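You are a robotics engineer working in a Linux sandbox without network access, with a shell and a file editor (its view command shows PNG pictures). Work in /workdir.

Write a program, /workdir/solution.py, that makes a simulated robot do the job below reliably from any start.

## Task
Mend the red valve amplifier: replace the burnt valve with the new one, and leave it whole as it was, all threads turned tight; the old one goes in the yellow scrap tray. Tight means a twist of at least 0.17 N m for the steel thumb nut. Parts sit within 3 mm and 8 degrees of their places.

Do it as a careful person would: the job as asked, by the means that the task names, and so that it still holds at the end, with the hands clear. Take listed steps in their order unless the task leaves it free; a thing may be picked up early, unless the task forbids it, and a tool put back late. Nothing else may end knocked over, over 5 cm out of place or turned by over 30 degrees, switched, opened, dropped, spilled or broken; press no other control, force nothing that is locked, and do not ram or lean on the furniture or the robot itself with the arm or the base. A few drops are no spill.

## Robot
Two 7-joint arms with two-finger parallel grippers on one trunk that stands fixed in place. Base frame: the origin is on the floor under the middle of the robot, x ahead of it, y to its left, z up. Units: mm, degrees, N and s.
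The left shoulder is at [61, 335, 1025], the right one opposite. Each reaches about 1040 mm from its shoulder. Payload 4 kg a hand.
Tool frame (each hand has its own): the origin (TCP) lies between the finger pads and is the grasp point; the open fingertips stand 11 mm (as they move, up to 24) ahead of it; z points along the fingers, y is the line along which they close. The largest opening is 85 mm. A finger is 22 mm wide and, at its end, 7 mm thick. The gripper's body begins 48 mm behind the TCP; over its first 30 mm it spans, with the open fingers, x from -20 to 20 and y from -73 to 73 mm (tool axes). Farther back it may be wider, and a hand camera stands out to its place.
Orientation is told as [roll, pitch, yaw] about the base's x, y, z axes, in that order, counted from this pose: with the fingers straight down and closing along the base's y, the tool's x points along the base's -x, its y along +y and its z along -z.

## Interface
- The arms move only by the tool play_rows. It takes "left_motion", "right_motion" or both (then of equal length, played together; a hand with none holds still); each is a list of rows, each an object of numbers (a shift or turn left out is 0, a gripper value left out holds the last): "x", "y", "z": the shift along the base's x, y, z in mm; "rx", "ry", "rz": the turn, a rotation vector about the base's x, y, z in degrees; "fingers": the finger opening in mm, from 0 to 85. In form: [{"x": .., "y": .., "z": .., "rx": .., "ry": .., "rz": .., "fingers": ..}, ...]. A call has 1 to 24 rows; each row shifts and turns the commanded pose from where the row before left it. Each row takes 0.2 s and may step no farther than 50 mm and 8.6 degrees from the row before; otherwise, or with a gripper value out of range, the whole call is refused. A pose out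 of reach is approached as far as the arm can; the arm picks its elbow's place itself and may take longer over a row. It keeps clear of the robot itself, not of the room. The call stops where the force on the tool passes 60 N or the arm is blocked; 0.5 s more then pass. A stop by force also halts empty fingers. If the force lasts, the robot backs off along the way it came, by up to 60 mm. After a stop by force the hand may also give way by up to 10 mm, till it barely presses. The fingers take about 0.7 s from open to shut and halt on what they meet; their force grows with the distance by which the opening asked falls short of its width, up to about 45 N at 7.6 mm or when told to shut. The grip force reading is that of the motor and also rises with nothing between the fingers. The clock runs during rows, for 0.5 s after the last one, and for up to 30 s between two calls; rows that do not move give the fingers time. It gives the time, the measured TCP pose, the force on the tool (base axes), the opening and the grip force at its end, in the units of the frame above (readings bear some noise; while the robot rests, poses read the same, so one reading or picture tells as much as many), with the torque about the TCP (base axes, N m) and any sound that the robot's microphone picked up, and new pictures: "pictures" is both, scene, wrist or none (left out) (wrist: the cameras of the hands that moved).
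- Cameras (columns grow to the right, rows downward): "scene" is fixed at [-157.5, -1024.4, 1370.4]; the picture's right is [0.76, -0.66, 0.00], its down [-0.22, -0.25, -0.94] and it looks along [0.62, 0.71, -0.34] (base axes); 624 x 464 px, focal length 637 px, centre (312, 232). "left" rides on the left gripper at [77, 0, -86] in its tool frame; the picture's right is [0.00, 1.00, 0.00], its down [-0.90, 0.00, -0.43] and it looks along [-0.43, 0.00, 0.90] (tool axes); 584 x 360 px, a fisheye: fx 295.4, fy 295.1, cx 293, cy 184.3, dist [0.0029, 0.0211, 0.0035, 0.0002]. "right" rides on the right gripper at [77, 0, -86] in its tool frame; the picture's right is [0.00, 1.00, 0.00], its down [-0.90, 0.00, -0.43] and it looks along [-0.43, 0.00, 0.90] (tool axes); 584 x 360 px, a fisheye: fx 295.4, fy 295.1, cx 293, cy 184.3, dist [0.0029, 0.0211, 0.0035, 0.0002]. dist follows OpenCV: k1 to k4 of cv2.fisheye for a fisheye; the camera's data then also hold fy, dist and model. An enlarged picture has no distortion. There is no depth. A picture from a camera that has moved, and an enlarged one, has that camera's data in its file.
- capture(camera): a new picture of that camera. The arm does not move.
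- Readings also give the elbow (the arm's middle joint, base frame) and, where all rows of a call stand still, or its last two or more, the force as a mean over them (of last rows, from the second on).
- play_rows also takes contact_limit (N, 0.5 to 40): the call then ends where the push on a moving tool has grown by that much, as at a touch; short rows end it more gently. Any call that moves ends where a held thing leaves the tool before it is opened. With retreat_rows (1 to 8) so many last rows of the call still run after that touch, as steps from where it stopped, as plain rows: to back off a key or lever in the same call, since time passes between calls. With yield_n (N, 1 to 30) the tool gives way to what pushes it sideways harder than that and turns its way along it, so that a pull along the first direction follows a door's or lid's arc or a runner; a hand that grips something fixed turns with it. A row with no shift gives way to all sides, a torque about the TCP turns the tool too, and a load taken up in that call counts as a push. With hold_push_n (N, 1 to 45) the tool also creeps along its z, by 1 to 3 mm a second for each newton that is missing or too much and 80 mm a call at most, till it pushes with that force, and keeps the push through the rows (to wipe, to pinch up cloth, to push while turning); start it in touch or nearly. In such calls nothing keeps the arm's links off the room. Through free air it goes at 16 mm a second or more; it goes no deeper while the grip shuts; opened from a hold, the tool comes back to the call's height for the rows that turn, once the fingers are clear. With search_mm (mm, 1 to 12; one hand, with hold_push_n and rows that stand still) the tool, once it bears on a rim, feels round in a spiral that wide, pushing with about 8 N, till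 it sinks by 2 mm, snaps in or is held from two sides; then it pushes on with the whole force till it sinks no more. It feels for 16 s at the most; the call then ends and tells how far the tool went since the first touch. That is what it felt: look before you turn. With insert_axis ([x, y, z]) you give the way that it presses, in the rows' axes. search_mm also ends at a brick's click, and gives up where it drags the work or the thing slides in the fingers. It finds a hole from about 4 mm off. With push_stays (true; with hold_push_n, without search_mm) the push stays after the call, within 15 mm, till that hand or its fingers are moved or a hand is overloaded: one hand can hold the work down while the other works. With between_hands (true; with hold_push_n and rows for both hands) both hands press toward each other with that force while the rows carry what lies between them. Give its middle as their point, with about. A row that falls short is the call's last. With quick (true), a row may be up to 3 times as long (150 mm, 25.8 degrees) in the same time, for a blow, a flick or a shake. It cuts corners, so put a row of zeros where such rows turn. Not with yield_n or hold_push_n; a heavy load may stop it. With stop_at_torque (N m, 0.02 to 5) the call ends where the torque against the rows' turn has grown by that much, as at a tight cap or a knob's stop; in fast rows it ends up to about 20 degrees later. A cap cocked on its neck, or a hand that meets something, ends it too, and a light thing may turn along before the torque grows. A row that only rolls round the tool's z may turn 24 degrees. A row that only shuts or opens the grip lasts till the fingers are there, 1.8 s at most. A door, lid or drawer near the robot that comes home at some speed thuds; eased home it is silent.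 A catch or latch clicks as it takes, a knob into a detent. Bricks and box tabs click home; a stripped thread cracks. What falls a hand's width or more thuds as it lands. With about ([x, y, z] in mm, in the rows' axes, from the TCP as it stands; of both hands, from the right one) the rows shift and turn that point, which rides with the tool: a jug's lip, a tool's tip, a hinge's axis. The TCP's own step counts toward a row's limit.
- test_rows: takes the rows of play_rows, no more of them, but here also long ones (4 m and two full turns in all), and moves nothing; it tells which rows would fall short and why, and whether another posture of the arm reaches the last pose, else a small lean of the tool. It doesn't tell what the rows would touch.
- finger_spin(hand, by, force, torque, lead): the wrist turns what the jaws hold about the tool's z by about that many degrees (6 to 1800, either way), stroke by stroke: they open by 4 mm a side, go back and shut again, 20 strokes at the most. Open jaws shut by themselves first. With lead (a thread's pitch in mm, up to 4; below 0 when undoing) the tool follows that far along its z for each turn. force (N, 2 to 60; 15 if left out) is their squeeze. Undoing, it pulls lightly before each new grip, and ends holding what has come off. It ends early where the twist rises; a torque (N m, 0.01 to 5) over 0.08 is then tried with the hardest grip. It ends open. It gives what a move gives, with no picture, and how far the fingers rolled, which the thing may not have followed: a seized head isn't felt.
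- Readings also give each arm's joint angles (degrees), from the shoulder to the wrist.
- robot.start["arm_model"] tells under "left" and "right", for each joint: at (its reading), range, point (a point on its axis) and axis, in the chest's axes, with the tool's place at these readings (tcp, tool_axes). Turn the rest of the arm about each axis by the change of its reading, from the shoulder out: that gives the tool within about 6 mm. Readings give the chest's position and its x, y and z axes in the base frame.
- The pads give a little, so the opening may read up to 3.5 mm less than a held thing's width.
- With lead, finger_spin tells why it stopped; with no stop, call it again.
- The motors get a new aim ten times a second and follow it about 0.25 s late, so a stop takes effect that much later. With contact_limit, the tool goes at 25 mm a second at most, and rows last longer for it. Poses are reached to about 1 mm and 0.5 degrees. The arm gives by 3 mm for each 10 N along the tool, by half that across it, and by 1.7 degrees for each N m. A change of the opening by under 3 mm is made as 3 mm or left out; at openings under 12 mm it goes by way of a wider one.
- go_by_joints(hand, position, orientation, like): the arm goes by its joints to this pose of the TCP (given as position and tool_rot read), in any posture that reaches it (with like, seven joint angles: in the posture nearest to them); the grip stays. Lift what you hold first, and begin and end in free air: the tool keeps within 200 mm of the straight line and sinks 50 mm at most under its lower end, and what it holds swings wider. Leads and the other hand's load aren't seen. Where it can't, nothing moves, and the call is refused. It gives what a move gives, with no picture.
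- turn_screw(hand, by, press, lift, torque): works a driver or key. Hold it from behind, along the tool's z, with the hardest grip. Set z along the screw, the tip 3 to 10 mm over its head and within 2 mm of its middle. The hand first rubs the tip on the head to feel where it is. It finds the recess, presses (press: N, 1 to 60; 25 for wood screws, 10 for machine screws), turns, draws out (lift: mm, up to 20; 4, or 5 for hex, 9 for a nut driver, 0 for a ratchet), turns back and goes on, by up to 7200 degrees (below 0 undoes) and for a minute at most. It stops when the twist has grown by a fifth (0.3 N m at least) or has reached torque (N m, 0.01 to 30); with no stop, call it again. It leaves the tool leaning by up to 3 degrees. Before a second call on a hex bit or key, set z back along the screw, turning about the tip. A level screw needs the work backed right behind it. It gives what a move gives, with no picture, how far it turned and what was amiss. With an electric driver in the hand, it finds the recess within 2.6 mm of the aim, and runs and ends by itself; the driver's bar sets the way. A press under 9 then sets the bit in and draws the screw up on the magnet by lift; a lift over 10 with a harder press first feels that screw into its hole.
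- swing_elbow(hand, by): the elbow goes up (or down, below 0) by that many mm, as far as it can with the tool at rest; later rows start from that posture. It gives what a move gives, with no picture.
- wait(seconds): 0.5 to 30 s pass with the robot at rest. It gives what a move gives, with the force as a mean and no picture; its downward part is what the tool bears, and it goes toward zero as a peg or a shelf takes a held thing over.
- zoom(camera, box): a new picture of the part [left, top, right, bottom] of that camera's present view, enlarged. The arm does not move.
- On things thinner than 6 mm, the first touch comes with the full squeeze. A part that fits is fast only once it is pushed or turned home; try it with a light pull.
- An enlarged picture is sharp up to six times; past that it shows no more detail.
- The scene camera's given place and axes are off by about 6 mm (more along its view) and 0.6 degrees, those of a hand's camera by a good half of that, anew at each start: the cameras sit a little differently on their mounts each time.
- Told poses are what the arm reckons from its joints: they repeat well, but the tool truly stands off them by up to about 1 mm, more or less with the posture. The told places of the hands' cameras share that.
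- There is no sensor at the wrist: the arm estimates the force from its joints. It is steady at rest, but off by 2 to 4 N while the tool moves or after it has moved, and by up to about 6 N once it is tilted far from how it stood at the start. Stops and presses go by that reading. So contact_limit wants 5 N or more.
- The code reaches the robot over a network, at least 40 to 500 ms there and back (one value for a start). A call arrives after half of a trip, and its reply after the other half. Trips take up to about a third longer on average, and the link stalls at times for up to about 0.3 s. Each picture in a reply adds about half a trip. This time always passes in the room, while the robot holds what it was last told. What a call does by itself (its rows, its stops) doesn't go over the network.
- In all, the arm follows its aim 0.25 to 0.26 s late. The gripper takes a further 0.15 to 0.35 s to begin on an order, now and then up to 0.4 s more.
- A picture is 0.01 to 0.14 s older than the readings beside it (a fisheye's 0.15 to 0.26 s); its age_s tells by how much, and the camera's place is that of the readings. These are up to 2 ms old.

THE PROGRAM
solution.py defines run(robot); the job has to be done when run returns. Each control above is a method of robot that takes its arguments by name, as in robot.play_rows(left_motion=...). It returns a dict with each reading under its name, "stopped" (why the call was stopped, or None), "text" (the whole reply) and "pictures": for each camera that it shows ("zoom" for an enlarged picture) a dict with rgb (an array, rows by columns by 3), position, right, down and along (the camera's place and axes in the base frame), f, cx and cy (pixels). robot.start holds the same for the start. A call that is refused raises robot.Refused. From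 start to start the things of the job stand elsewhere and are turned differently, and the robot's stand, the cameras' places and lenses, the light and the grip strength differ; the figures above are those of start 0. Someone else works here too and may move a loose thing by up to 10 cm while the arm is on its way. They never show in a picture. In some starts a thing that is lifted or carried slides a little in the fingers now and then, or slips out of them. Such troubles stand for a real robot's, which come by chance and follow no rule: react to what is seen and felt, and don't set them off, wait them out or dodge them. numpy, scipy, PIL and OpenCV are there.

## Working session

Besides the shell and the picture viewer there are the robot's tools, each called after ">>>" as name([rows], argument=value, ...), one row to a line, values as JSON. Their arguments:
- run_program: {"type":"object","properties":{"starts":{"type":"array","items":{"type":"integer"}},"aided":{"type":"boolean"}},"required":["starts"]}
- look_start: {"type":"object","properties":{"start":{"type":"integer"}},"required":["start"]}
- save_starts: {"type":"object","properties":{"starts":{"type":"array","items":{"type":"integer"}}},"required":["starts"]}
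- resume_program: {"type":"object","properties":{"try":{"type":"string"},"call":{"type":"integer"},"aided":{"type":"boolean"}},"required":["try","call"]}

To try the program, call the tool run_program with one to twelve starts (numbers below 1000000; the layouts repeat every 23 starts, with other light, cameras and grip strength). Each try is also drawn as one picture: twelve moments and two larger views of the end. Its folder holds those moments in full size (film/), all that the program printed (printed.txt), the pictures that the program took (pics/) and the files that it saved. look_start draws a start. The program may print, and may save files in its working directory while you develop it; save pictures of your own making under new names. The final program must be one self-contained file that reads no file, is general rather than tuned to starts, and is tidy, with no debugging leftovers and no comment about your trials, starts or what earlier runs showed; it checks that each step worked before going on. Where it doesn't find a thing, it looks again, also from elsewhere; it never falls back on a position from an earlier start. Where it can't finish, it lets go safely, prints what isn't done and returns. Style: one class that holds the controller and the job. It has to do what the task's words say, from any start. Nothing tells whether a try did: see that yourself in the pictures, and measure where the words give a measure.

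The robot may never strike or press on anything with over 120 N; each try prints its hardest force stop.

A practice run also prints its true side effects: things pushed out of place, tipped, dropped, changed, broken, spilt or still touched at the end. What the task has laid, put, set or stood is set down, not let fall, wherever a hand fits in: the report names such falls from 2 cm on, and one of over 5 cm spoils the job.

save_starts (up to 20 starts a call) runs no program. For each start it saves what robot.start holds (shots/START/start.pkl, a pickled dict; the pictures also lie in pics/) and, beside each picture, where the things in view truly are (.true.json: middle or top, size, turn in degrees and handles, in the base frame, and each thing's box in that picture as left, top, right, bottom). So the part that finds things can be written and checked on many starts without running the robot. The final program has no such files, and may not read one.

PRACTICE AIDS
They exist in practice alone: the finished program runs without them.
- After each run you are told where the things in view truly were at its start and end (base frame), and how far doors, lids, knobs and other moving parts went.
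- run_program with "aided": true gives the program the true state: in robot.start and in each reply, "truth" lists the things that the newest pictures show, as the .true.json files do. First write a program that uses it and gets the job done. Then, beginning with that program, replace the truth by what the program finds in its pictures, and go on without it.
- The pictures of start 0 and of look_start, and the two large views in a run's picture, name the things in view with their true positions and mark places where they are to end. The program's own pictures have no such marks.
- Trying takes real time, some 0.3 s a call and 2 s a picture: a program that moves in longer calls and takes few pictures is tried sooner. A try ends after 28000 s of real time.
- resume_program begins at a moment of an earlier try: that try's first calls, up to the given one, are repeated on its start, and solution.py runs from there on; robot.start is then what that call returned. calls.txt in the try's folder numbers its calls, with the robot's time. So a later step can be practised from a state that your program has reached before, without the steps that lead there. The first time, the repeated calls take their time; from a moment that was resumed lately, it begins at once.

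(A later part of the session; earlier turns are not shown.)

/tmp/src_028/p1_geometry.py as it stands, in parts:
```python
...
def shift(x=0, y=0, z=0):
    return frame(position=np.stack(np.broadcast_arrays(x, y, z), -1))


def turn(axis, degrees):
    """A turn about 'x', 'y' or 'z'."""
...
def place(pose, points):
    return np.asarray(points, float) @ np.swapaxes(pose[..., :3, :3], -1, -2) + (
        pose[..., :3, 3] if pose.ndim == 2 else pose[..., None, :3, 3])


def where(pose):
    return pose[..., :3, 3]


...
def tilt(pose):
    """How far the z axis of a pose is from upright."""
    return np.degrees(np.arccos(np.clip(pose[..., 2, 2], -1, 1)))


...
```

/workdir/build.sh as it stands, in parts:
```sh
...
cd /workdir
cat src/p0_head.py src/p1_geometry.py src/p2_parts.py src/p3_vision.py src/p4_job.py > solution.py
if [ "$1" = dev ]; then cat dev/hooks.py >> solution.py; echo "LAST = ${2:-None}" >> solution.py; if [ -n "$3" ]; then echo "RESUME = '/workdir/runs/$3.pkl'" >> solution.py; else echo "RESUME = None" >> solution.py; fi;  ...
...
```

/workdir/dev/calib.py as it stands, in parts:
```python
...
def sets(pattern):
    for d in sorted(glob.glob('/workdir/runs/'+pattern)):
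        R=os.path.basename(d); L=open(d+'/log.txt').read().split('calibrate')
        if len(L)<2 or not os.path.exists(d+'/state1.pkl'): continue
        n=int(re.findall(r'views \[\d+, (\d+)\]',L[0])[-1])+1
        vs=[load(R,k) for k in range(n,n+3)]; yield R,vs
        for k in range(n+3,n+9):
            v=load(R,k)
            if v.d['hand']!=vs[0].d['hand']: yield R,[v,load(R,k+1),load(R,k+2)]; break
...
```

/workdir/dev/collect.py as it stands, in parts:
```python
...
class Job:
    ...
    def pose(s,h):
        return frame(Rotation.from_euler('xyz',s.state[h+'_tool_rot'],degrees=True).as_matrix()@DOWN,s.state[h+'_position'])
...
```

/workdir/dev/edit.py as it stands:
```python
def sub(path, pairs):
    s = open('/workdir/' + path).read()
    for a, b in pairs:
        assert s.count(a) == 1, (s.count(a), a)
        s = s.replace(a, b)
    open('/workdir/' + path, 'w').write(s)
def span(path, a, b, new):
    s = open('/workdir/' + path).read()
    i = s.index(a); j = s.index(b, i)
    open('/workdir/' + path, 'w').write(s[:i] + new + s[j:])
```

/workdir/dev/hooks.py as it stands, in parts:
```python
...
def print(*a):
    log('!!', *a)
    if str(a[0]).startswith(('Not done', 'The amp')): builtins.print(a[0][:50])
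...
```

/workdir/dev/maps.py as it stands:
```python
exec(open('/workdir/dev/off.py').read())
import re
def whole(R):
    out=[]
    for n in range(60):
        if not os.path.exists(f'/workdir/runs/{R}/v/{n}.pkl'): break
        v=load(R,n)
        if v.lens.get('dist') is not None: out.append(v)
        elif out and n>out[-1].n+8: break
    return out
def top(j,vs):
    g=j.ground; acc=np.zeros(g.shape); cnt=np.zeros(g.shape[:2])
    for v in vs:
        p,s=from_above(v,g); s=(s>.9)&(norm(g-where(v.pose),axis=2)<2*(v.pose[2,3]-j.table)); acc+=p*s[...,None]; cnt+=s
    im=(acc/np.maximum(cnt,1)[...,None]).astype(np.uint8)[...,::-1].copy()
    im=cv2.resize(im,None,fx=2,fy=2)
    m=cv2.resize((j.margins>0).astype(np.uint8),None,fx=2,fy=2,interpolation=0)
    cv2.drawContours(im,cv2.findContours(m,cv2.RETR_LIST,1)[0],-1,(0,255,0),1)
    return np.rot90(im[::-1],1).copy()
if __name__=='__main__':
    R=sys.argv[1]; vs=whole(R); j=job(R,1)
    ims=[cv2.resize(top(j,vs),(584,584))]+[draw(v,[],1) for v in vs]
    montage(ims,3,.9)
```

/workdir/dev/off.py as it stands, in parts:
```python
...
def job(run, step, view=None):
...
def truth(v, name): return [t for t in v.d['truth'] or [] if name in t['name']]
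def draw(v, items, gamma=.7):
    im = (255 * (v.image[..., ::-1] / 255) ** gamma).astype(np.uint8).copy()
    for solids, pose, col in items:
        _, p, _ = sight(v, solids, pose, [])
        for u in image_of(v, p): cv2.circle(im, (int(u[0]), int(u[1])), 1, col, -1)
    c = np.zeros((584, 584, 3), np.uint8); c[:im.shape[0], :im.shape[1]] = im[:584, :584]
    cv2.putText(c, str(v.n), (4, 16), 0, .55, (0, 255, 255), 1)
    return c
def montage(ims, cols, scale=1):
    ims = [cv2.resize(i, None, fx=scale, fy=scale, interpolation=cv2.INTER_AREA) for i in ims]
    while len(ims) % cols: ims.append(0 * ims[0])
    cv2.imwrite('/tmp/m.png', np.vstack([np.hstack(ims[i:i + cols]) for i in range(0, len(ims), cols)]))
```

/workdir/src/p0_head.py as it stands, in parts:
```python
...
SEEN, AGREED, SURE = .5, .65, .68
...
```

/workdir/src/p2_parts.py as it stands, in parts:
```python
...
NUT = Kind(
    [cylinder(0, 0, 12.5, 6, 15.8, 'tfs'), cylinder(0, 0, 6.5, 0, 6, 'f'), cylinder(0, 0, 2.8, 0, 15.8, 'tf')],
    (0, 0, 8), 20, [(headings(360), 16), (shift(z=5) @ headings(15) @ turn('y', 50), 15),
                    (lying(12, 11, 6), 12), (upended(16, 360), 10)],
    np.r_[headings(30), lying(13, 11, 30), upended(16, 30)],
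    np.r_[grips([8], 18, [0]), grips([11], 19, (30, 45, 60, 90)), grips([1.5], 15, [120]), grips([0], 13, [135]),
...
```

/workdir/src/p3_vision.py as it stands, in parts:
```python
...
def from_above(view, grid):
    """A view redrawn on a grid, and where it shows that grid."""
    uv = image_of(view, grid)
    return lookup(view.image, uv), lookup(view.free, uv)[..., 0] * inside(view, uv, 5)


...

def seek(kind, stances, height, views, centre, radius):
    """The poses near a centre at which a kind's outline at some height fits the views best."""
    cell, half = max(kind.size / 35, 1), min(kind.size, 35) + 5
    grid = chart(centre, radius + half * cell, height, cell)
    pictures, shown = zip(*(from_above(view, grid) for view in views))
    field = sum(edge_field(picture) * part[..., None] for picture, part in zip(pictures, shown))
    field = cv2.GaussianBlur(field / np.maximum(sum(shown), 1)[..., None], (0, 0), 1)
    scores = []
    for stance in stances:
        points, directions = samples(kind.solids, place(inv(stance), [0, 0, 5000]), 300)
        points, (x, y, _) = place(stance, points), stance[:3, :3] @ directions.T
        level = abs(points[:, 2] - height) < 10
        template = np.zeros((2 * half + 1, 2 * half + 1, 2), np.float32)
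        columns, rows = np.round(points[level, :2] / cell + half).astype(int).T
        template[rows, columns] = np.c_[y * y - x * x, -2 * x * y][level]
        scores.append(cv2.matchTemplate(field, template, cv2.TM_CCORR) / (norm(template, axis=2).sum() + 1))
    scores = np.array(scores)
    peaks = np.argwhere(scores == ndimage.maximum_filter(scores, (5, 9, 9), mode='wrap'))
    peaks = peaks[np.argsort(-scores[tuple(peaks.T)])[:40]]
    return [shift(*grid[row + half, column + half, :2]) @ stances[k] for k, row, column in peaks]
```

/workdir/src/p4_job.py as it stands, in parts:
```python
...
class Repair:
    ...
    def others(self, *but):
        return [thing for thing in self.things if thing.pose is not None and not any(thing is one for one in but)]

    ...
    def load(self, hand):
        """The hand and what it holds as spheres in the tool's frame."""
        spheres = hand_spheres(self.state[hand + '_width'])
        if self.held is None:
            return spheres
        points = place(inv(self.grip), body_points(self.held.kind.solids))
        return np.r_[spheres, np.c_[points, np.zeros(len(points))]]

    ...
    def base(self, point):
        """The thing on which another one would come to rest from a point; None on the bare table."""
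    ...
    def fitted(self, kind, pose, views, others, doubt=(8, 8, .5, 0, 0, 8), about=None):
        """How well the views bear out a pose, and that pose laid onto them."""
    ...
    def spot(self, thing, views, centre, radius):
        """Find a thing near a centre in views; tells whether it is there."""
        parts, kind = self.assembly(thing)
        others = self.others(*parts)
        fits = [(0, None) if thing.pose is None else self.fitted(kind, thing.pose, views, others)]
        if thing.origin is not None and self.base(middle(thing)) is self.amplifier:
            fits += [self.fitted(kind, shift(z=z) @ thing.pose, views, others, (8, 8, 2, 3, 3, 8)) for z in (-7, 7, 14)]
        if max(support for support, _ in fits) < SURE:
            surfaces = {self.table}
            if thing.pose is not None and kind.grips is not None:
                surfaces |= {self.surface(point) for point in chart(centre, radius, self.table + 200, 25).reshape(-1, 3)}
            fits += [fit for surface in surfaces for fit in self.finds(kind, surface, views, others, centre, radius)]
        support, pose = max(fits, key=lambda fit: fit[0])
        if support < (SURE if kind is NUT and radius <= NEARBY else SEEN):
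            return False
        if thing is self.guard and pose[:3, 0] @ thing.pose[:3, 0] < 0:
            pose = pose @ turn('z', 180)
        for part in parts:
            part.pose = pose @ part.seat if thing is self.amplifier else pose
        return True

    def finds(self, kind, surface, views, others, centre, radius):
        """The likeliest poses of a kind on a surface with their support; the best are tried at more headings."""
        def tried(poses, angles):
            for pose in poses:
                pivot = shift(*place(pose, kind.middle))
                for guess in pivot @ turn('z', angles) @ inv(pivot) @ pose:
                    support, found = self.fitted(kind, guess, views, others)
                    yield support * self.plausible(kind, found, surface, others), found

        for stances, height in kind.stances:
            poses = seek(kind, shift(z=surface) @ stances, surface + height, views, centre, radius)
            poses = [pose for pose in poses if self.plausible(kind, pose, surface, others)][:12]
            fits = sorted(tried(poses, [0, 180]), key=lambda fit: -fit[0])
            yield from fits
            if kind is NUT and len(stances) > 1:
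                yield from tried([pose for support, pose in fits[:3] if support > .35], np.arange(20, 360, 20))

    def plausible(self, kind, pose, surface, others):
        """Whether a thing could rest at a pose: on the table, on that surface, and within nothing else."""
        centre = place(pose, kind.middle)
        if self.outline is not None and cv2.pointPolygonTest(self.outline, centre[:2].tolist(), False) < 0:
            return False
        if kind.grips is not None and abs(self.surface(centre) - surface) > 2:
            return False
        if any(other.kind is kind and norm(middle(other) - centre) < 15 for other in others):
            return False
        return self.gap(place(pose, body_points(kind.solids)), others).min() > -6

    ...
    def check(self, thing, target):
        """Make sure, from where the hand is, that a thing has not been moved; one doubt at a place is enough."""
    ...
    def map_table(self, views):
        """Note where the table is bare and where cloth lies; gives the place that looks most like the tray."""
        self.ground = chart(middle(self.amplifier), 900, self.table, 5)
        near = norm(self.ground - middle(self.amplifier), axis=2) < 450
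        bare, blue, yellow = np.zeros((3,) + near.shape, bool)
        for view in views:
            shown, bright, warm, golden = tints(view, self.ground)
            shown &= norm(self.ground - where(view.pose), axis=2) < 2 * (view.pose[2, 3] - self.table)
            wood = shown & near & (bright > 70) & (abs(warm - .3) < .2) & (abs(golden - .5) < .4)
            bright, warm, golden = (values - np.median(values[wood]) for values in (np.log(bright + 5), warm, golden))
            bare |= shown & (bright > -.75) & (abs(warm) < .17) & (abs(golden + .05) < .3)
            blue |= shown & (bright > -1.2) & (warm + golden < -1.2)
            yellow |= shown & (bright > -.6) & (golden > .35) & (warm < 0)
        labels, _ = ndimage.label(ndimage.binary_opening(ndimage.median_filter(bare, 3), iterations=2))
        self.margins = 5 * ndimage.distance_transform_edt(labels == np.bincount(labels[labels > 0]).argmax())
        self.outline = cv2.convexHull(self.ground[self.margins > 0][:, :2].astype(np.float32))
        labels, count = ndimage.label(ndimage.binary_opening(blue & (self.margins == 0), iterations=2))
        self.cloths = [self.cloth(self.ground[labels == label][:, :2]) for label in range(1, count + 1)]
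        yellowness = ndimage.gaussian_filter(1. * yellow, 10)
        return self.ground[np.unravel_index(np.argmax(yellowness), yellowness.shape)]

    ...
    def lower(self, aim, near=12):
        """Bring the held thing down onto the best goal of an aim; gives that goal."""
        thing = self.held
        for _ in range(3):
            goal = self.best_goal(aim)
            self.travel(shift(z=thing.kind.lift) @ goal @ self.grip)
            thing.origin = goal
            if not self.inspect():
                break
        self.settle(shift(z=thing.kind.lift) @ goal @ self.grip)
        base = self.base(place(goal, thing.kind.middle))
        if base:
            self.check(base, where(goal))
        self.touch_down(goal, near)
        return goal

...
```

```bash
cd /workdir && grep -n -B8 -A22 'guard slipped' runs/034_start76/log.txt | cut -c1-200; for k in 76 164 167 175 193; do grep -B2 'amplifier seems' runs/034_start$k/log.txt | cut -c1-150; done
```

```text
43-  lift guard right strokes 0 width 56.0 force 32.5 joints [  25.   59.  -28.   49.   25.   77. -120.] t 625.0
44-  inspect guard view 37 [0.15, 0.27, 0.61, 0.89, 0.88, 0.86, 0.89] change [ 0.5 -0.1 22.8 -0.   0.1  0.1] 
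45-     was at [ 644.5 -574.4  893.7] err [-0.5  0.6 21.7] yaw -30.1/-30.0 tilt 0.3/0 
46-     now at [ 644.9 -574.6  870.9] err [-0.1  0.4 -1.1] yaw -30.2/-30.0 tilt 0.3/0
47-  inspect guard view 38 [0.89, 0.92, 0.76, 0.32, 0.25, 0.19, 0.92] change [0. 0. 0. 0. 0. 0.] 
48-     was at [ 642.9 -573.9  893.7] err [-0.1  0.1 -1.3] yaw -29.7/-30.0 tilt 0.2/0 
49-     now at [ 642.9 -573.9  893.7] err [-0.1  0.1 -1.3] yaw -29.7/-30.0 tilt 0.2/0
50-    stop in row 4 (right hand): the held thing left the tool [ 642.6 -574.5  916.5] [-0.1, 2.2, 0.8] 642.1
51:!! the guard slipped out of the fingers
52-  spot guard r25 right views [39, 40] True [0.92] at [ 643.2 -574.4  793.7] err [ 0.2 -1.4 -0.3] yaw -29.7/-29.0 tilt 0.0/0 cpu 0.1
53-== scrap_valve [] t 654.3 cpu 23 wall 810
54-  spot scrap tray r25 left views [41, 42] True [0.84] at [870.9 204.6 766.2] err [-0.1  1.6  1.2] yaw 108.0/-72.0 tilt 0.0/0 cpu 0.1
55-  spot amplifier r25 left views [43, 44] True [0.93] at [626.5  44.6 798.6] err [-0.5 -0.4 -0.4] yaw -74.7/-75.0 tilt 0.0/0 cpu 0.2
56-  grasp burnt valve left lean 60 camera below h 45 tool lean 60 cpu 0.1
57-  check amplifier view 45 [0.83] at [626.5  44.6 798.6] err [-0.5 -0.4 -0.4] yaw -74.7/-75.0 tilt 0.0/0
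58-  lift burnt valve left strokes 0 width 30.0 force 32.6 joints [82. 61. 45. 97. 55. 24. 52.] t 689.8
59-    heard pop 691.9
60-  inspect burnt valve view 46 [0.86, 0.86, 0.5, 0.4, 0.86] change [0. 0. 0. 0. 0. 0.] 
61-     was at [870.1 205.4 830.2] err [ 0.1 -0.6 -0.8] yaw 89.3/42.0 tilt 89.8/90 
62-     now at [870.1 205.4 830.2] err [ 0.1 -0.6 -0.8] yaw 89.3/42.0 tilt 89.8/90
63-  check scrap tray view 47 [0.78] at [870.9 204.6 766.2] err [-0.1  1.6  1.2] yaw 108.0/-72.0 tilt 0.0/0
64-    stop in row 10 (left hand): touch [862.2 214.3 783.4] [-0.5, 0.5, 0.9] 713.9
65-  lowered burnt valve -1.3 [897.4 175.2 770.7] joints [ -6.  74. -22.  37.  -3.  50.  53.] t 715.4
66-  release burnt valve [872.9 204.3 769.5] F [-1.6, -0.8, 6.5]
67-  spot scrap tray r25 left views [48, 49] True [0.82] at [871.1 204.7 766.4] err [0.1 1.7 1.4] yaw 108.0/-72.0 tilt 0.0/0 cpu 0.1
68-  spot burnt valve r25 left views [50, 51] True [0.9] at [869.4 201.5 769.3] err [ 0.4 -0.5 -0.7] yaw -30.2/42.0 tilt 90.8/91 cpu 0.1
69-== fit_valve [] t 734.0 cpu 25 wall 903
70-  spot amplifier r25 right views [52, 53] True [0.97] at [626.9  44.8 798.6] err [-0.1 -0.2 -0.4] yaw -74.9/-75.0 tilt 0.0/0 cpu 0.2
71-  spot new valve r25 right views [54, 55] True [0.0, 0.87] at [ 549.  -308.5  765.4] err [-0.  -0.5 -0.6] yaw 98.4/8.0 tilt 90.0/91 cpu 0.1
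72-  grasp new valve right lean 45 camera top h 45 tool lean 45 cpu 0.1
73-  check new valve view 56 [0.9] at [ 549.  -308.5  765.4] err [-0.  -0.5 -0.6] yaw 98.4/8.0 tilt 90.0/91
     now at [598.9  36.9 939.6] err [ 0.9 -1.1 -0.4] yaw -74.5/-74.0 tilt 0.2/0
  check amplifier view 65 [0.45] at [626.9  44.7 798.6] err [-0.1 -0.3 -0.4] yaw -75.0/-75.0 tilt 0.0/0
!! the amplifier seems to have been moved
     now at [599.6  37.6 939.5] err [ 0.6 -0.4 -0.5] yaw -105.0/-105.0 tilt 0.4/0
  check amplifier view 157 [0.26] at [627.3  30.6 798.8] err [ 0.3 -0.4 -0.2] yaw -105.0/-105.0 tilt 0.0/0
!! the amplifier seems to have been moved
     now at [576.    2.1 939.2] err [-0.  -0.9 -0.8] yaw -79.3/-79.0 tilt 0.2/0
  check amplifier view 66 [0.33] at [605.1   7.1 798.6] err [ 0.1  0.1 -0.4] yaw -79.1/-79.0 tilt 0.0/0
!! the amplifier seems to have been moved
     now at [609.5 -24.9 940.2] err [-0.5  0.1  0.2] yaw -81.7/-81.0 tilt 0.1/0
  check amplifier view 62 [0.34] at [637.4 -20.8 799.3] err [-0.6  0.2  0.3] yaw -82.0/-82.0 tilt 0.0/0
!! the amplifier seems to have been moved
     now at [592.8  36.1 940.1] err [-0.2 -0.9 -0.9] yaw -77.0/-77.0 tilt 0.2/0
  check amplifier view 66 [0.47] at [621.8  43.5 798.8] err [-0.2 -0.5 -0.2] yaw -77.3/-77.0 tilt 0.0/0
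!! the amplifier seems to have been moved
```

```bash
cd /workdir && cat > /tmp/e.py <<'EOF'
exec(open('/workdir/dev/edit.py').read())
sub('src/p3_vision.py', [
('''def seek(kind,''', '''def table_top(bare, seen):
    """The largest patch of a mask, less what juts out over its long straight edges, such as glare on the floor."""
    labels, _ = ndimage.label(ndimage.binary_opening(ndimage.median_filter(bare, 3), iterations=2))
    top = labels == np.bincount(labels[labels > 0]).argmax()
    filled = ndimage.binary_fill_holes(top)
    rim = filled & ndimage.binary_dilation(ndimage.binary_erosion(seen, iterations=2) & ~filled, iterations=2)
    lines = cv2.HoughLines(rim.astype(np.uint8), 2, np.pi / 360, 110)
    rows, columns = np.indices(top.shape)
    for offset, angle in [] if lines is None else lines[:, 0]:
        across = columns * np.cos(angle) + rows * np.sin(angle) - offset
        for beyond in across > 2, across < -2:
            if (filled & beyond).sum() < filled.sum() / 7:
                top &= ~beyond
    return top


def seek(kind,''')])
sub('src/p4_job.py', [
("""        bare, blue, yellow = np.zeros((3,) + near.shape, bool)
""", """        seen, bare, blue, yellow = np.zeros((4,) + near.shape, bool)
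"""),
("""            bare |= shown & (bright > -.75)""", """            seen |= shown
            bare |= shown & (bright > -.75)"""),
("""        labels, _ = ndimage.label(ndimage.binary_opening(ndimage.median_filter(bare, 3), iterations=2))
        self.margins = 5 * ndimage.distance_transform_edt(labels == np.bincount(labels[labels > 0]).argmax())
""", """        self.margins = 5 * ndimage.distance_transform_edt(table_top(bare, seen))
"""),
("""        if base:
            self.check(base, where(goal))""", """        if base and thing is not self.guard:
            self.check(base, where(goal))"""),
])
EOF
python /tmp/e.py; cat > dev/maps2.py <<'EOF'
exec(open('/workdir/dev/maps.py').read().split("if __name__")[0])
ims=[]
for d in sorted(glob.glob('/workdir/runs/'+sys.argv[1])):
    R=os.path.basename(d)
    if not os.path.exists(d+'/state1.pkl') or not os.path.exists(d+'/v'): continue
    vs=whole(R)
    if not vs: continue
    j=job(R,1,vs[-1]); old=j.margins.copy(); g0=j.ground.copy()
    j.map_table(vs)
    g=j.ground; acc=np.zeros(g.shape); cnt=np.zeros(g.shape[:2])
    for v in vs:
        p,s=from_above(v,g); s=(s>.9)&(norm(g-where(v.pose),axis=2)<2*(v.pose[2,3]-j.table)); acc+=p*s[...,None]; cnt+=s
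    im=(acc/np.maximum(cnt,1)[...,None]).astype(np.uint8)[...,::-1].copy()
    cut=(old>0)&(j.margins==0); im[cut]=(255,0,255)
    cv2.drawContours(im,cv2.findContours((j.margins>0).astype(np.uint8),cv2.RETR_LIST,1)[0],-1,(0,255,0),1)
    im=np.rot90(im[::-1],1)[80:270,20:340].copy(); cv2.putText(im,R,(2,10),0,.35,(0,255,255),1); ims.append(im)
montage(ims,5,1)
EOF
python dev/maps2.py '03[234]_start*'
```

```text
(no output)
```

View /tmp/m.png

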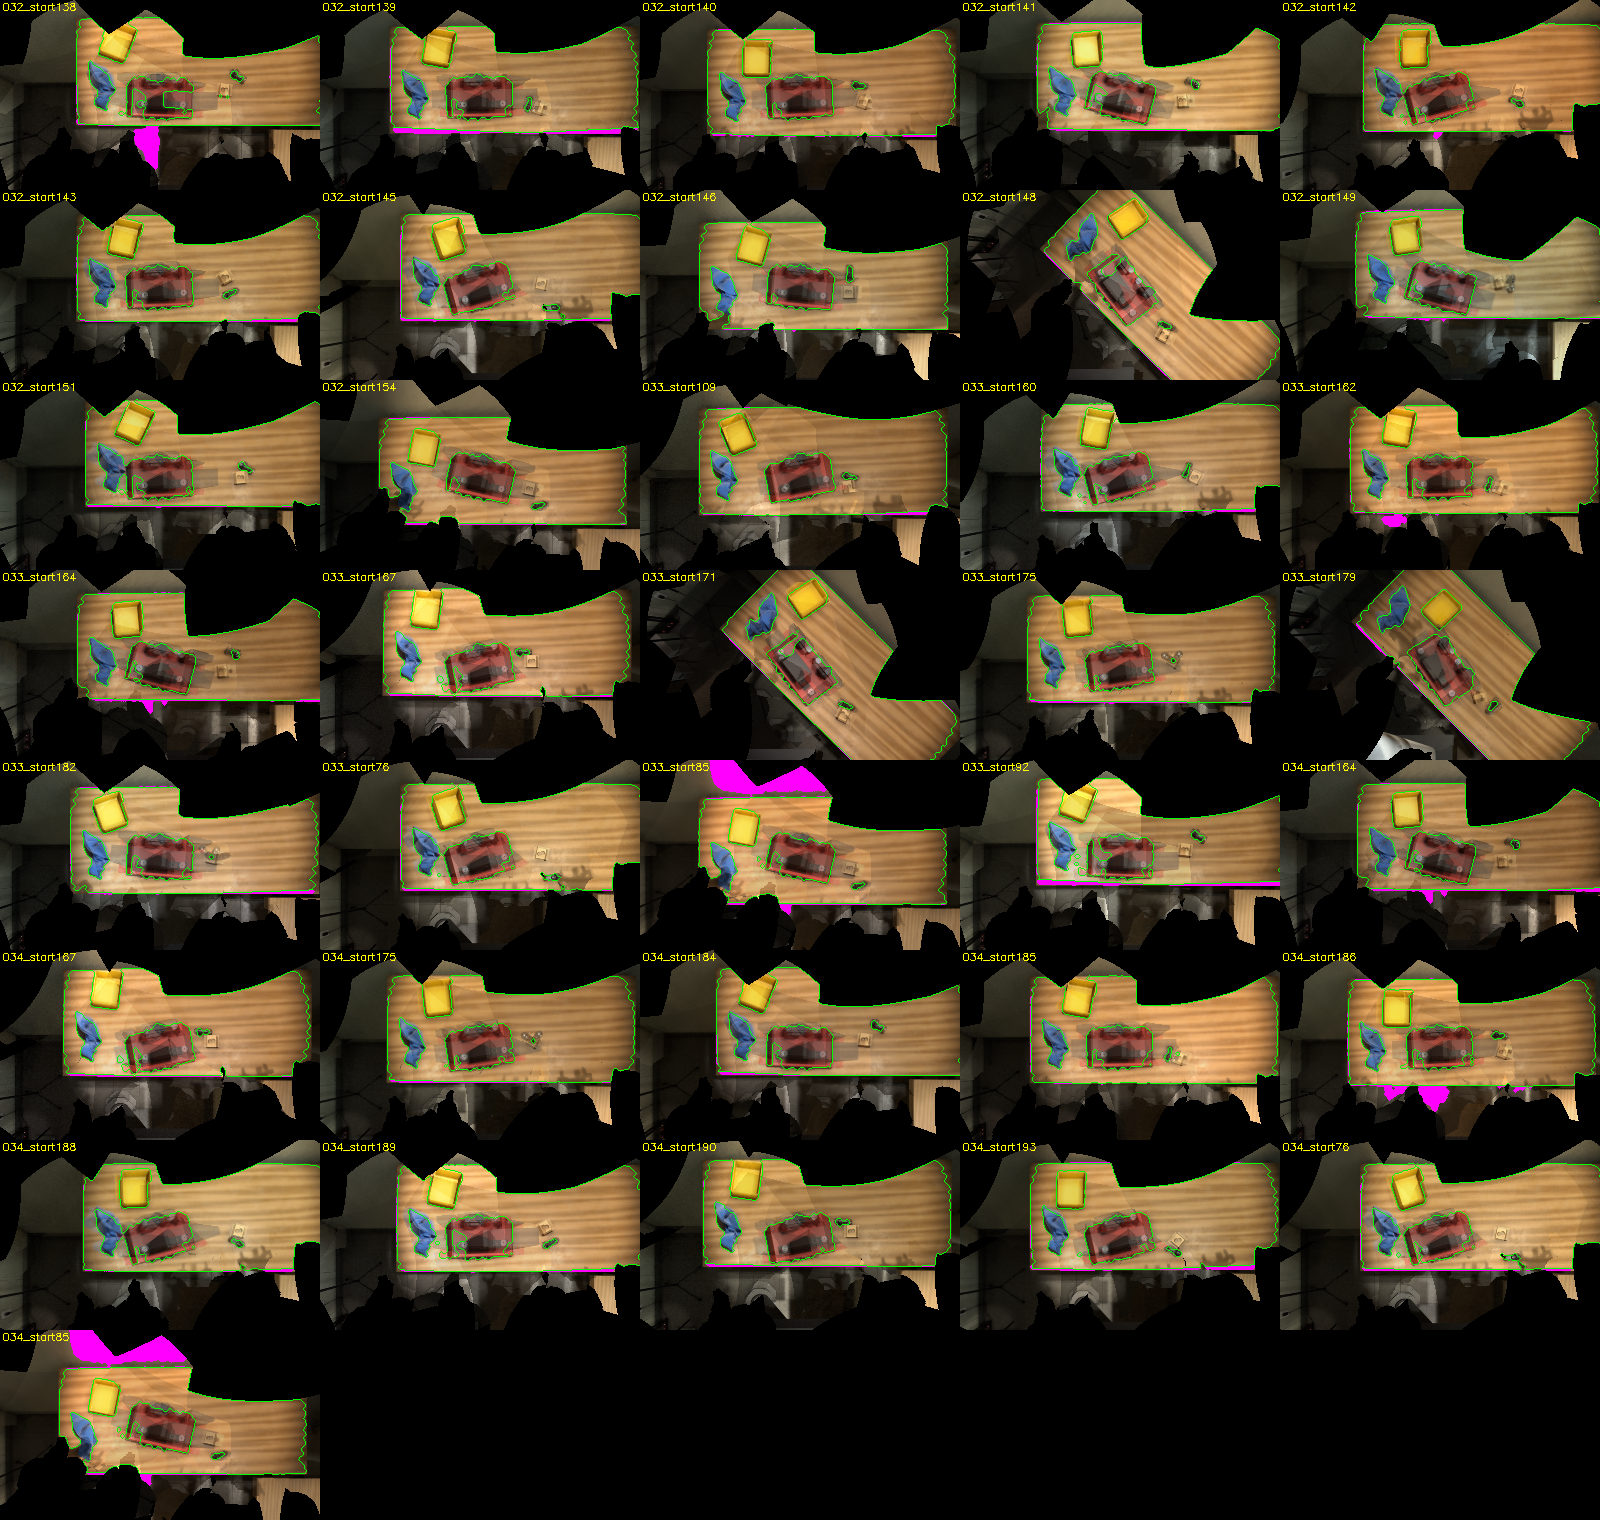

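```bash
cd /workdir && python dev/maps2.py '0[23][058]_start*'
```

```text
(no output)
```

View /tmp/m.png

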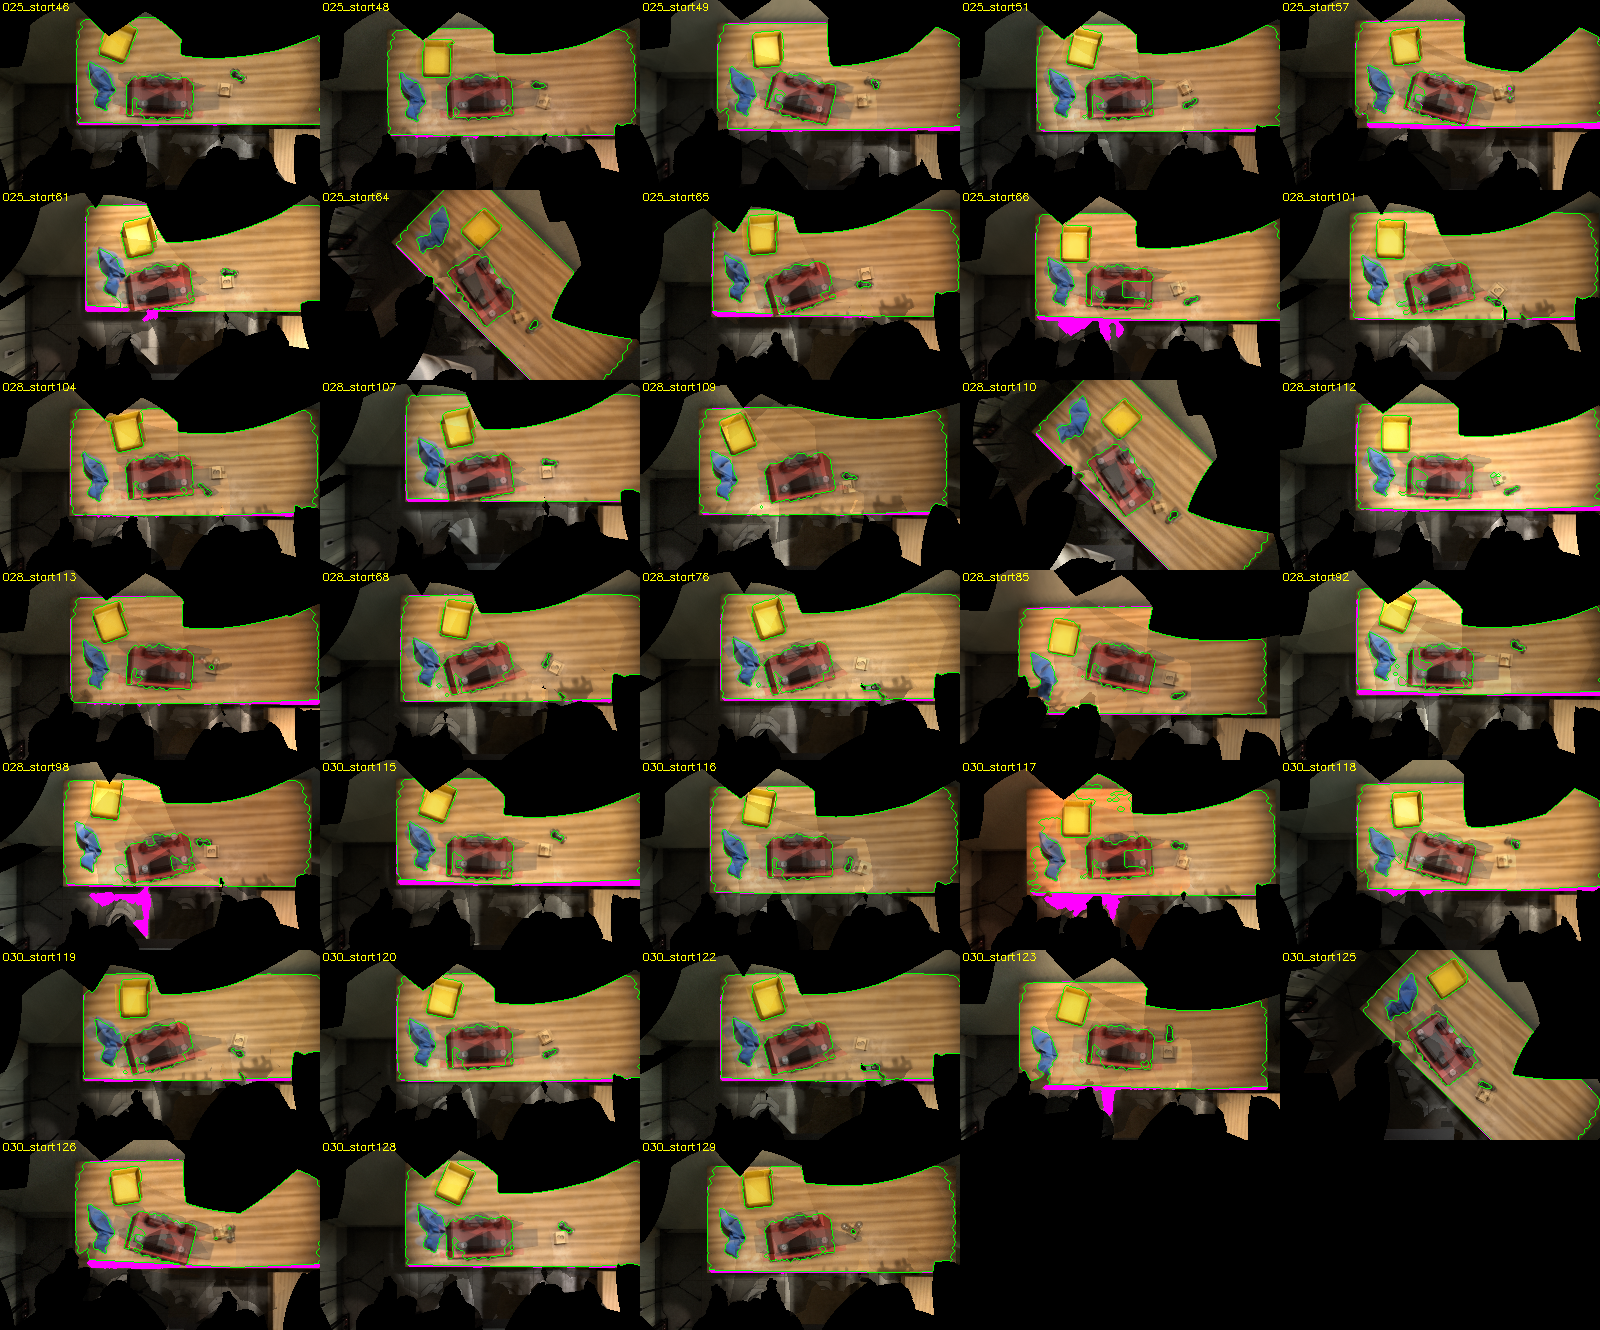

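```bash
cd /workdir && cat > /tmp/e.py <<'EOF'
exec(open('/workdir/dev/edit.py').read())
span('src/p3_vision.py', "    lines = cv2.HoughLines", "        for beyond in", """    rows, columns = np.indices(top.shape)
    while (lines := cv2.HoughLines(rim.astype(np.uint8), 2, np.pi / 720, 110)) is not None:
        offset, angle = lines[0, 0]
        across = columns * np.cos(angle) + rows * np.sin(angle) - offset
        rim &= abs(across) > 6
""")
sub('src/p4_job.py', [("centre[:2].tolist(), False) < 0:", "centre[:2].tolist(), True) < 10:")])
EOF
python /tmp/e.py; python dev/maps2.py '0[23][0458]_start*[3678]'; cp /tmp/m.png /tmp/m1.png
cat > /tmp/t.py <<'EOF'
exec(open('/workdir/dev/off.py').read())
R='034_start164'; ims=[]
for n in (29,30,123,124):
    v=load(R,n); ims.append(draw(v,[],.8)); print(truth(v,'thumb'))
montage(ims,4,.65)
EOF
python /tmp/t.py
```

```text
[{'name': 'steel thumb nut', 'centre': [631.0, 160.0, 807.0], 'size': [25.0, 25.0, 16.0], 'yaw': -105.0, 'tilt': 0, 'foot_top_z': [799.0, 815.0]}, {'name': 'steel thumb nut', 'centre': [568.0, -88.0, 814.0], 'size': [25.0, 25.0, 16.0], 'yaw': -42.0, 'tilt': 40, 'foot_top_z': [797.0, 830.0]}]
[{'name': 'steel thumb nut', 'centre': [631.0, 160.0, 807.0], 'size': [25.0, 25.0, 16.0], 'yaw': -105.0, 'tilt': 0, 'foot_top_z': [799.0, 815.0]}, {'name': 'steel thumb nut', 'centre': [568.0, -88.0, 814.0], 'size': [25.0, 25.0, 16.0], 'yaw': -42.0, 'tilt': 40, 'foot_top_z': [797.0, 830.0]}]
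[{'name': 'steel thumb nut', 'centre': [631.0, 160.0, 807.0], 'size': [25.0, 25.0, 16.0], 'yaw': -105.0, 'tilt': 0, 'foot_top_z': [799.0, 815.0]}, {'name': 'steel thumb nut', 'centre': [568.0, -88.0, 814.0], 'size': [25.0, 25.0, 16.0], 'yaw': -42.0, 'tilt': 40, 'foot_top_z': [797.0, 830.0]}]
[{'name': 'steel thumb nut', 'centre': [631.0, 160.0, 807.0], 'size': [25.0, 25.0, 16.0], 'yaw': -105.0, 'tilt': 0, 'foot_top_z': [799.0, 815.0]}, {'name': 'steel thumb nut', 'centre': [568.0, -88.0, 814.0], 'size': [25.0, 25.0, 16.0], 'yaw': -42.0, 'tilt': 40, 'foot_top_z': [797.0, 830.0]}]
```

View /tmp/m.png

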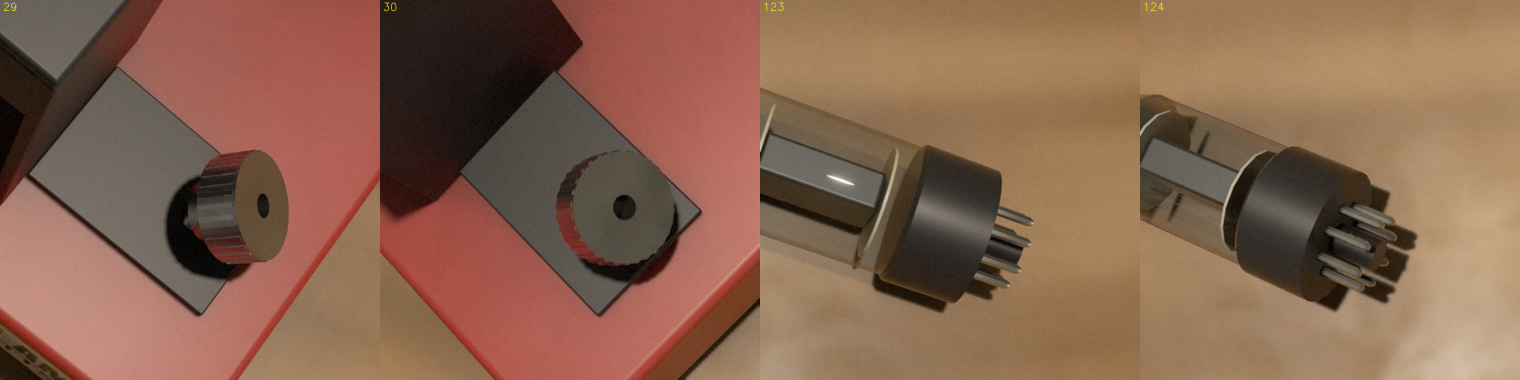

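View /tmp/m1.png

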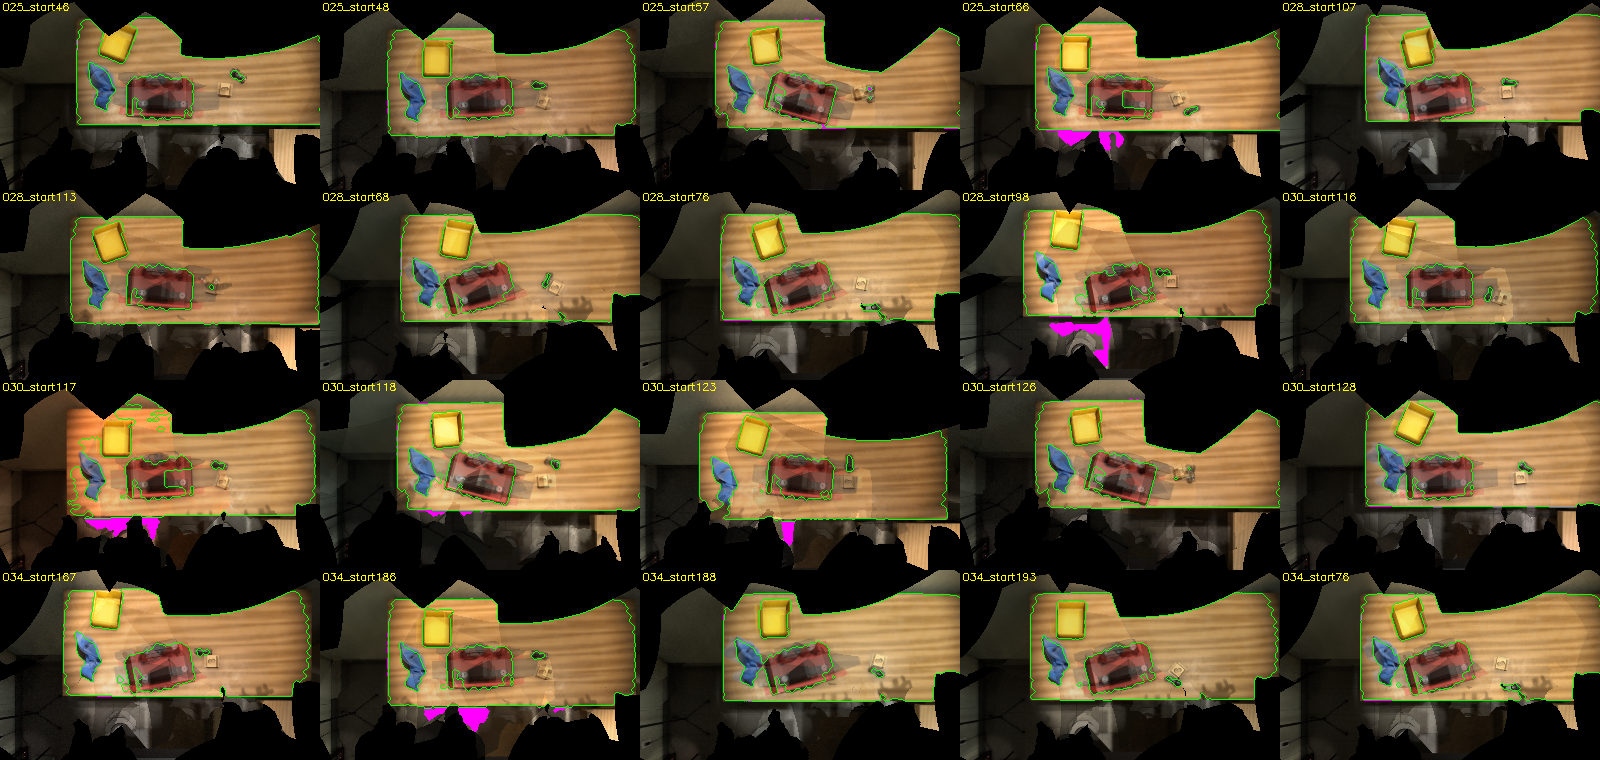

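```bash
cd /workdir && cat > /tmp/e.py <<'EOF'
exec(open('/workdir/dev/edit.py').read())
sub('src/p4_job.py', [
("""            if kind is NUT and len(stances) > 1:
                yield from tried([pose for support, pose in fits[:3] if support > .35], np.arange(20, 360, 20))
""", """            if kind is NUT and len(stances) > 1:
                yield from tried([pose for support, pose in fits[:3] if support > .35], np.arange(20, 360, 20))
"""),
("""        support, pose = max(fits, key=lambda fit: fit[0])
        if support < (SURE if""", """        support, pose = max(fits, key=lambda fit: fit[0])
        if kind is NUT and .4 < support < SURE and self.base(place(pose, kind.middle)):
            for _ in range(2):
                support, pose = self.fitted(kind, pose, views, others, (3, 3, 5, 15, 15, 15))
        if support < (SURE if"""),
("others).min() > -6", "others).min() > -4"),
])
sub('dev/nb2.py', [("cases=[", "cases=[('034_start164',29),('034_start164',67),('034_start164',105),('034_start164',121),('034_start164',123),('034_start164',57),('034_start164',75),('034_start164',109),('034_start164',47),('034_start164',85),('034_start186',136),('034_start186',186),('034_start186',108),('034_start186',112),('034_start186',96),('034_start186',184),")])
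EOF
python /tmp/e.py; python dev/nb2.py
```

```text
034_start164 29 25 True [0.68 0.68] truth off centre 5 err 9.2 10 40 cpu 10.2 180
034_start164 67 25 True [0.69 0.71] truth off centre 5 err 9.6 11 40 cpu 10.9 184
034_start164 105 25 True [0.67 0.68] truth off centre 5 err 11.5 9 40 cpu 11.2 186
034_start164 121 130 False [0.29 0.29] truth off centre 240 err False 0 40 cpu 4.6 76
034_start164 123 25 True [0.7] truth off centre 304 err 306.6 90 40 cpu 0.1 1
034_start164 57 25 False [0.32 0.67] truth off centre 304 err False 90 40 cpu 2.6 81
034_start164 75 25 False [0.61 0.61] truth off centre 291 err False 90 40 cpu 11.8 191
034_start164 109 25 False [0.55 0.56] truth off centre 119 err False 90 40 cpu 9.6 174
034_start164 47 25 False [0.45 0.45] truth off centre 61 err False 90 0 cpu 8.2 188
034_start164 85 25 False [0.52 0.54] truth off centre 59 err False 90 0 cpu 10.3 252
034_start186 136 25 False [0.6  0.61] truth off centre 64 err False 50 0 cpu 6.1 143
034_start186 186 25 False [0.48 0.6 ] truth off centre 283 err False 90 0 cpu 7.4 183
034_start186 108 25 False [0.28 0.29] truth off centre 131 err False 90 0 cpu 1.8 60
034_start186 112 25 True [0.7 0.7] truth off centre 415 err 406.0 82 0 cpu 7.1 172
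034_start186 96 130 False [0.49 0.5 ] truth off centre 381 err False 1 0 cpu 9.7 262
034_start186 184 130 True [0.55 0.57] truth off centre 381 err 283.3 90 0 cpu 7.9 228
032_start142 55 25 False [0.19 0.2 ] truth off centre 65 err False 1 180 cpu 2.5 97
032_start142 67 25 False [0.44 0.63] truth off centre 88 err False 90 180 cpu 2.6 84
032_start142 79 25 False [0.33 0.66] truth off centre 85 err False 90 180 cpu 2.0 67
032_start146 42 25 True [0.8 0.8] truth off centre 13 err 0.8 90 90 cpu 9.2 237
032_start146 50 25 True [0.83 0.83] truth off centre 5 err 0.6 90 90 cpu 9.9 253
032_start146 59 25 True [0.85 0.85] truth off centre 40 err 0.9 90 90 cpu 6.1 165
032_start146 81 130 True [0.59 0.6 ] truth off centre 40 err 0.7 90 90 cpu 7.0 115
032_start139 29 25 True [0.87 0.87] truth off centre 12 err 0.3 90 90 cpu 11.1 187
032_start141 44 25 True [0.81 0.85] truth off centre 35 err 0.3 90 90 cpu 10.3 232
032_start141 54 130 False [0.3 0.4] truth off centre 131 err False 90 0 cpu 8.7 170
032_start141 63 130 True [0.52 0.56] truth off centre 63 err 1.0 90 90 cpu 13.6 261
032_start141 95 130 True [0.57 0.59] truth off centre 161 err 146.2 91 0 cpu 13.8 211
032_start141 119 25 False [0.44 0.45] truth off centre 36 err False 0 0 cpu 4.9 120
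032_start143 60 25 False [0.53 0.53] truth off centre 104 err False 0 180 cpu 9.4 159
032_start151 29 25 False [0.58 0.6 ] truth off centre 73 err False 0 0 cpu 7.3 148
032_start151 33 25 False [0.55 0.56] truth off centre 81 err False 90 0 cpu 6.9 134
032_start140 31 130 True [0.93 0.93] truth off centre 109 err 1.3 0 0 cpu 12.6 207
032_start148 28 130 True [0.75 0.77] truth off centre 55 err 1.1 1 0 cpu 11.2 191
030_start123 34 25 True [0.89 0.89] truth off centre 17 err 0.4 90 90 cpu 11.3 189
030_start123 48 130 False [0.41 0.41] truth off centre 254 err False 0 90 cpu 9.7 232
```

```bash
cd /workdir && cat > /tmp/t.py <<'EOF'
exec(open('/workdir/dev/off.py').read())
R='034_start164'; ims=[]
for n in (29,67,105):
    vs=[load(R,n),load(R,n+1)]; j=job(R,1,vs[0]); j.hand='right'; nut=j.nuts[0]; others=j.others(nut)
    fits=[]; t=time.time()
    for a in range(0,360,45):
        g=nut.pose@turn('z',a)@shift(z=2)@turn('y',35)
        s,p=j.fitted(NUT,g,vs,others,(4,4,4,10,10,10))
        fits.append((round(s,2),a,round(tilt(p)),place(p,NUT.middle).round(0),p))
    fits.sort(key=lambda f:-f[0]); print(n,[f[:4] for f in fits[:4]],time.time()-t)
    ims+=[draw(v,[(NUT.solids,fits[0][4],(0,255,0))],.8) for v in vs]
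montage(ims,6,.45)
EOF
python /tmp/t.py
```

```text
29 [(np.float64(0.93), 0, 41, array([567., -88., 814.])), (np.float64(0.62), 315, 23, array([570., -88., 807.])), (np.float64(0.49), 45, 32, array([567., -88., 810.])), (np.float64(0.47), 90, 33, array([566., -90., 813.]))] 0.4407839775085449
67 [(np.float64(0.63), 0, 40, array([568., -87., 810.])), (np.float64(0.62), 315, 24, array([571., -88., 806.])), (np.float64(0.54), 45, 32, array([567., -89., 810.])), (np.float64(0.46), 90, 34, array([567., -90., 812.]))] 0.4358839988708496
105 [(np.float64(0.64), 315, 24, array([571., -88., 806.])), (np.float64(0.62), 0, 38, array([568., -86., 807.])), (np.float64(0.53), 45, 28, array([567., -89., 810.])), (np.float64(0.44), 225, 39, array([563., -87., 814.]))] 0.43212246894836426
```

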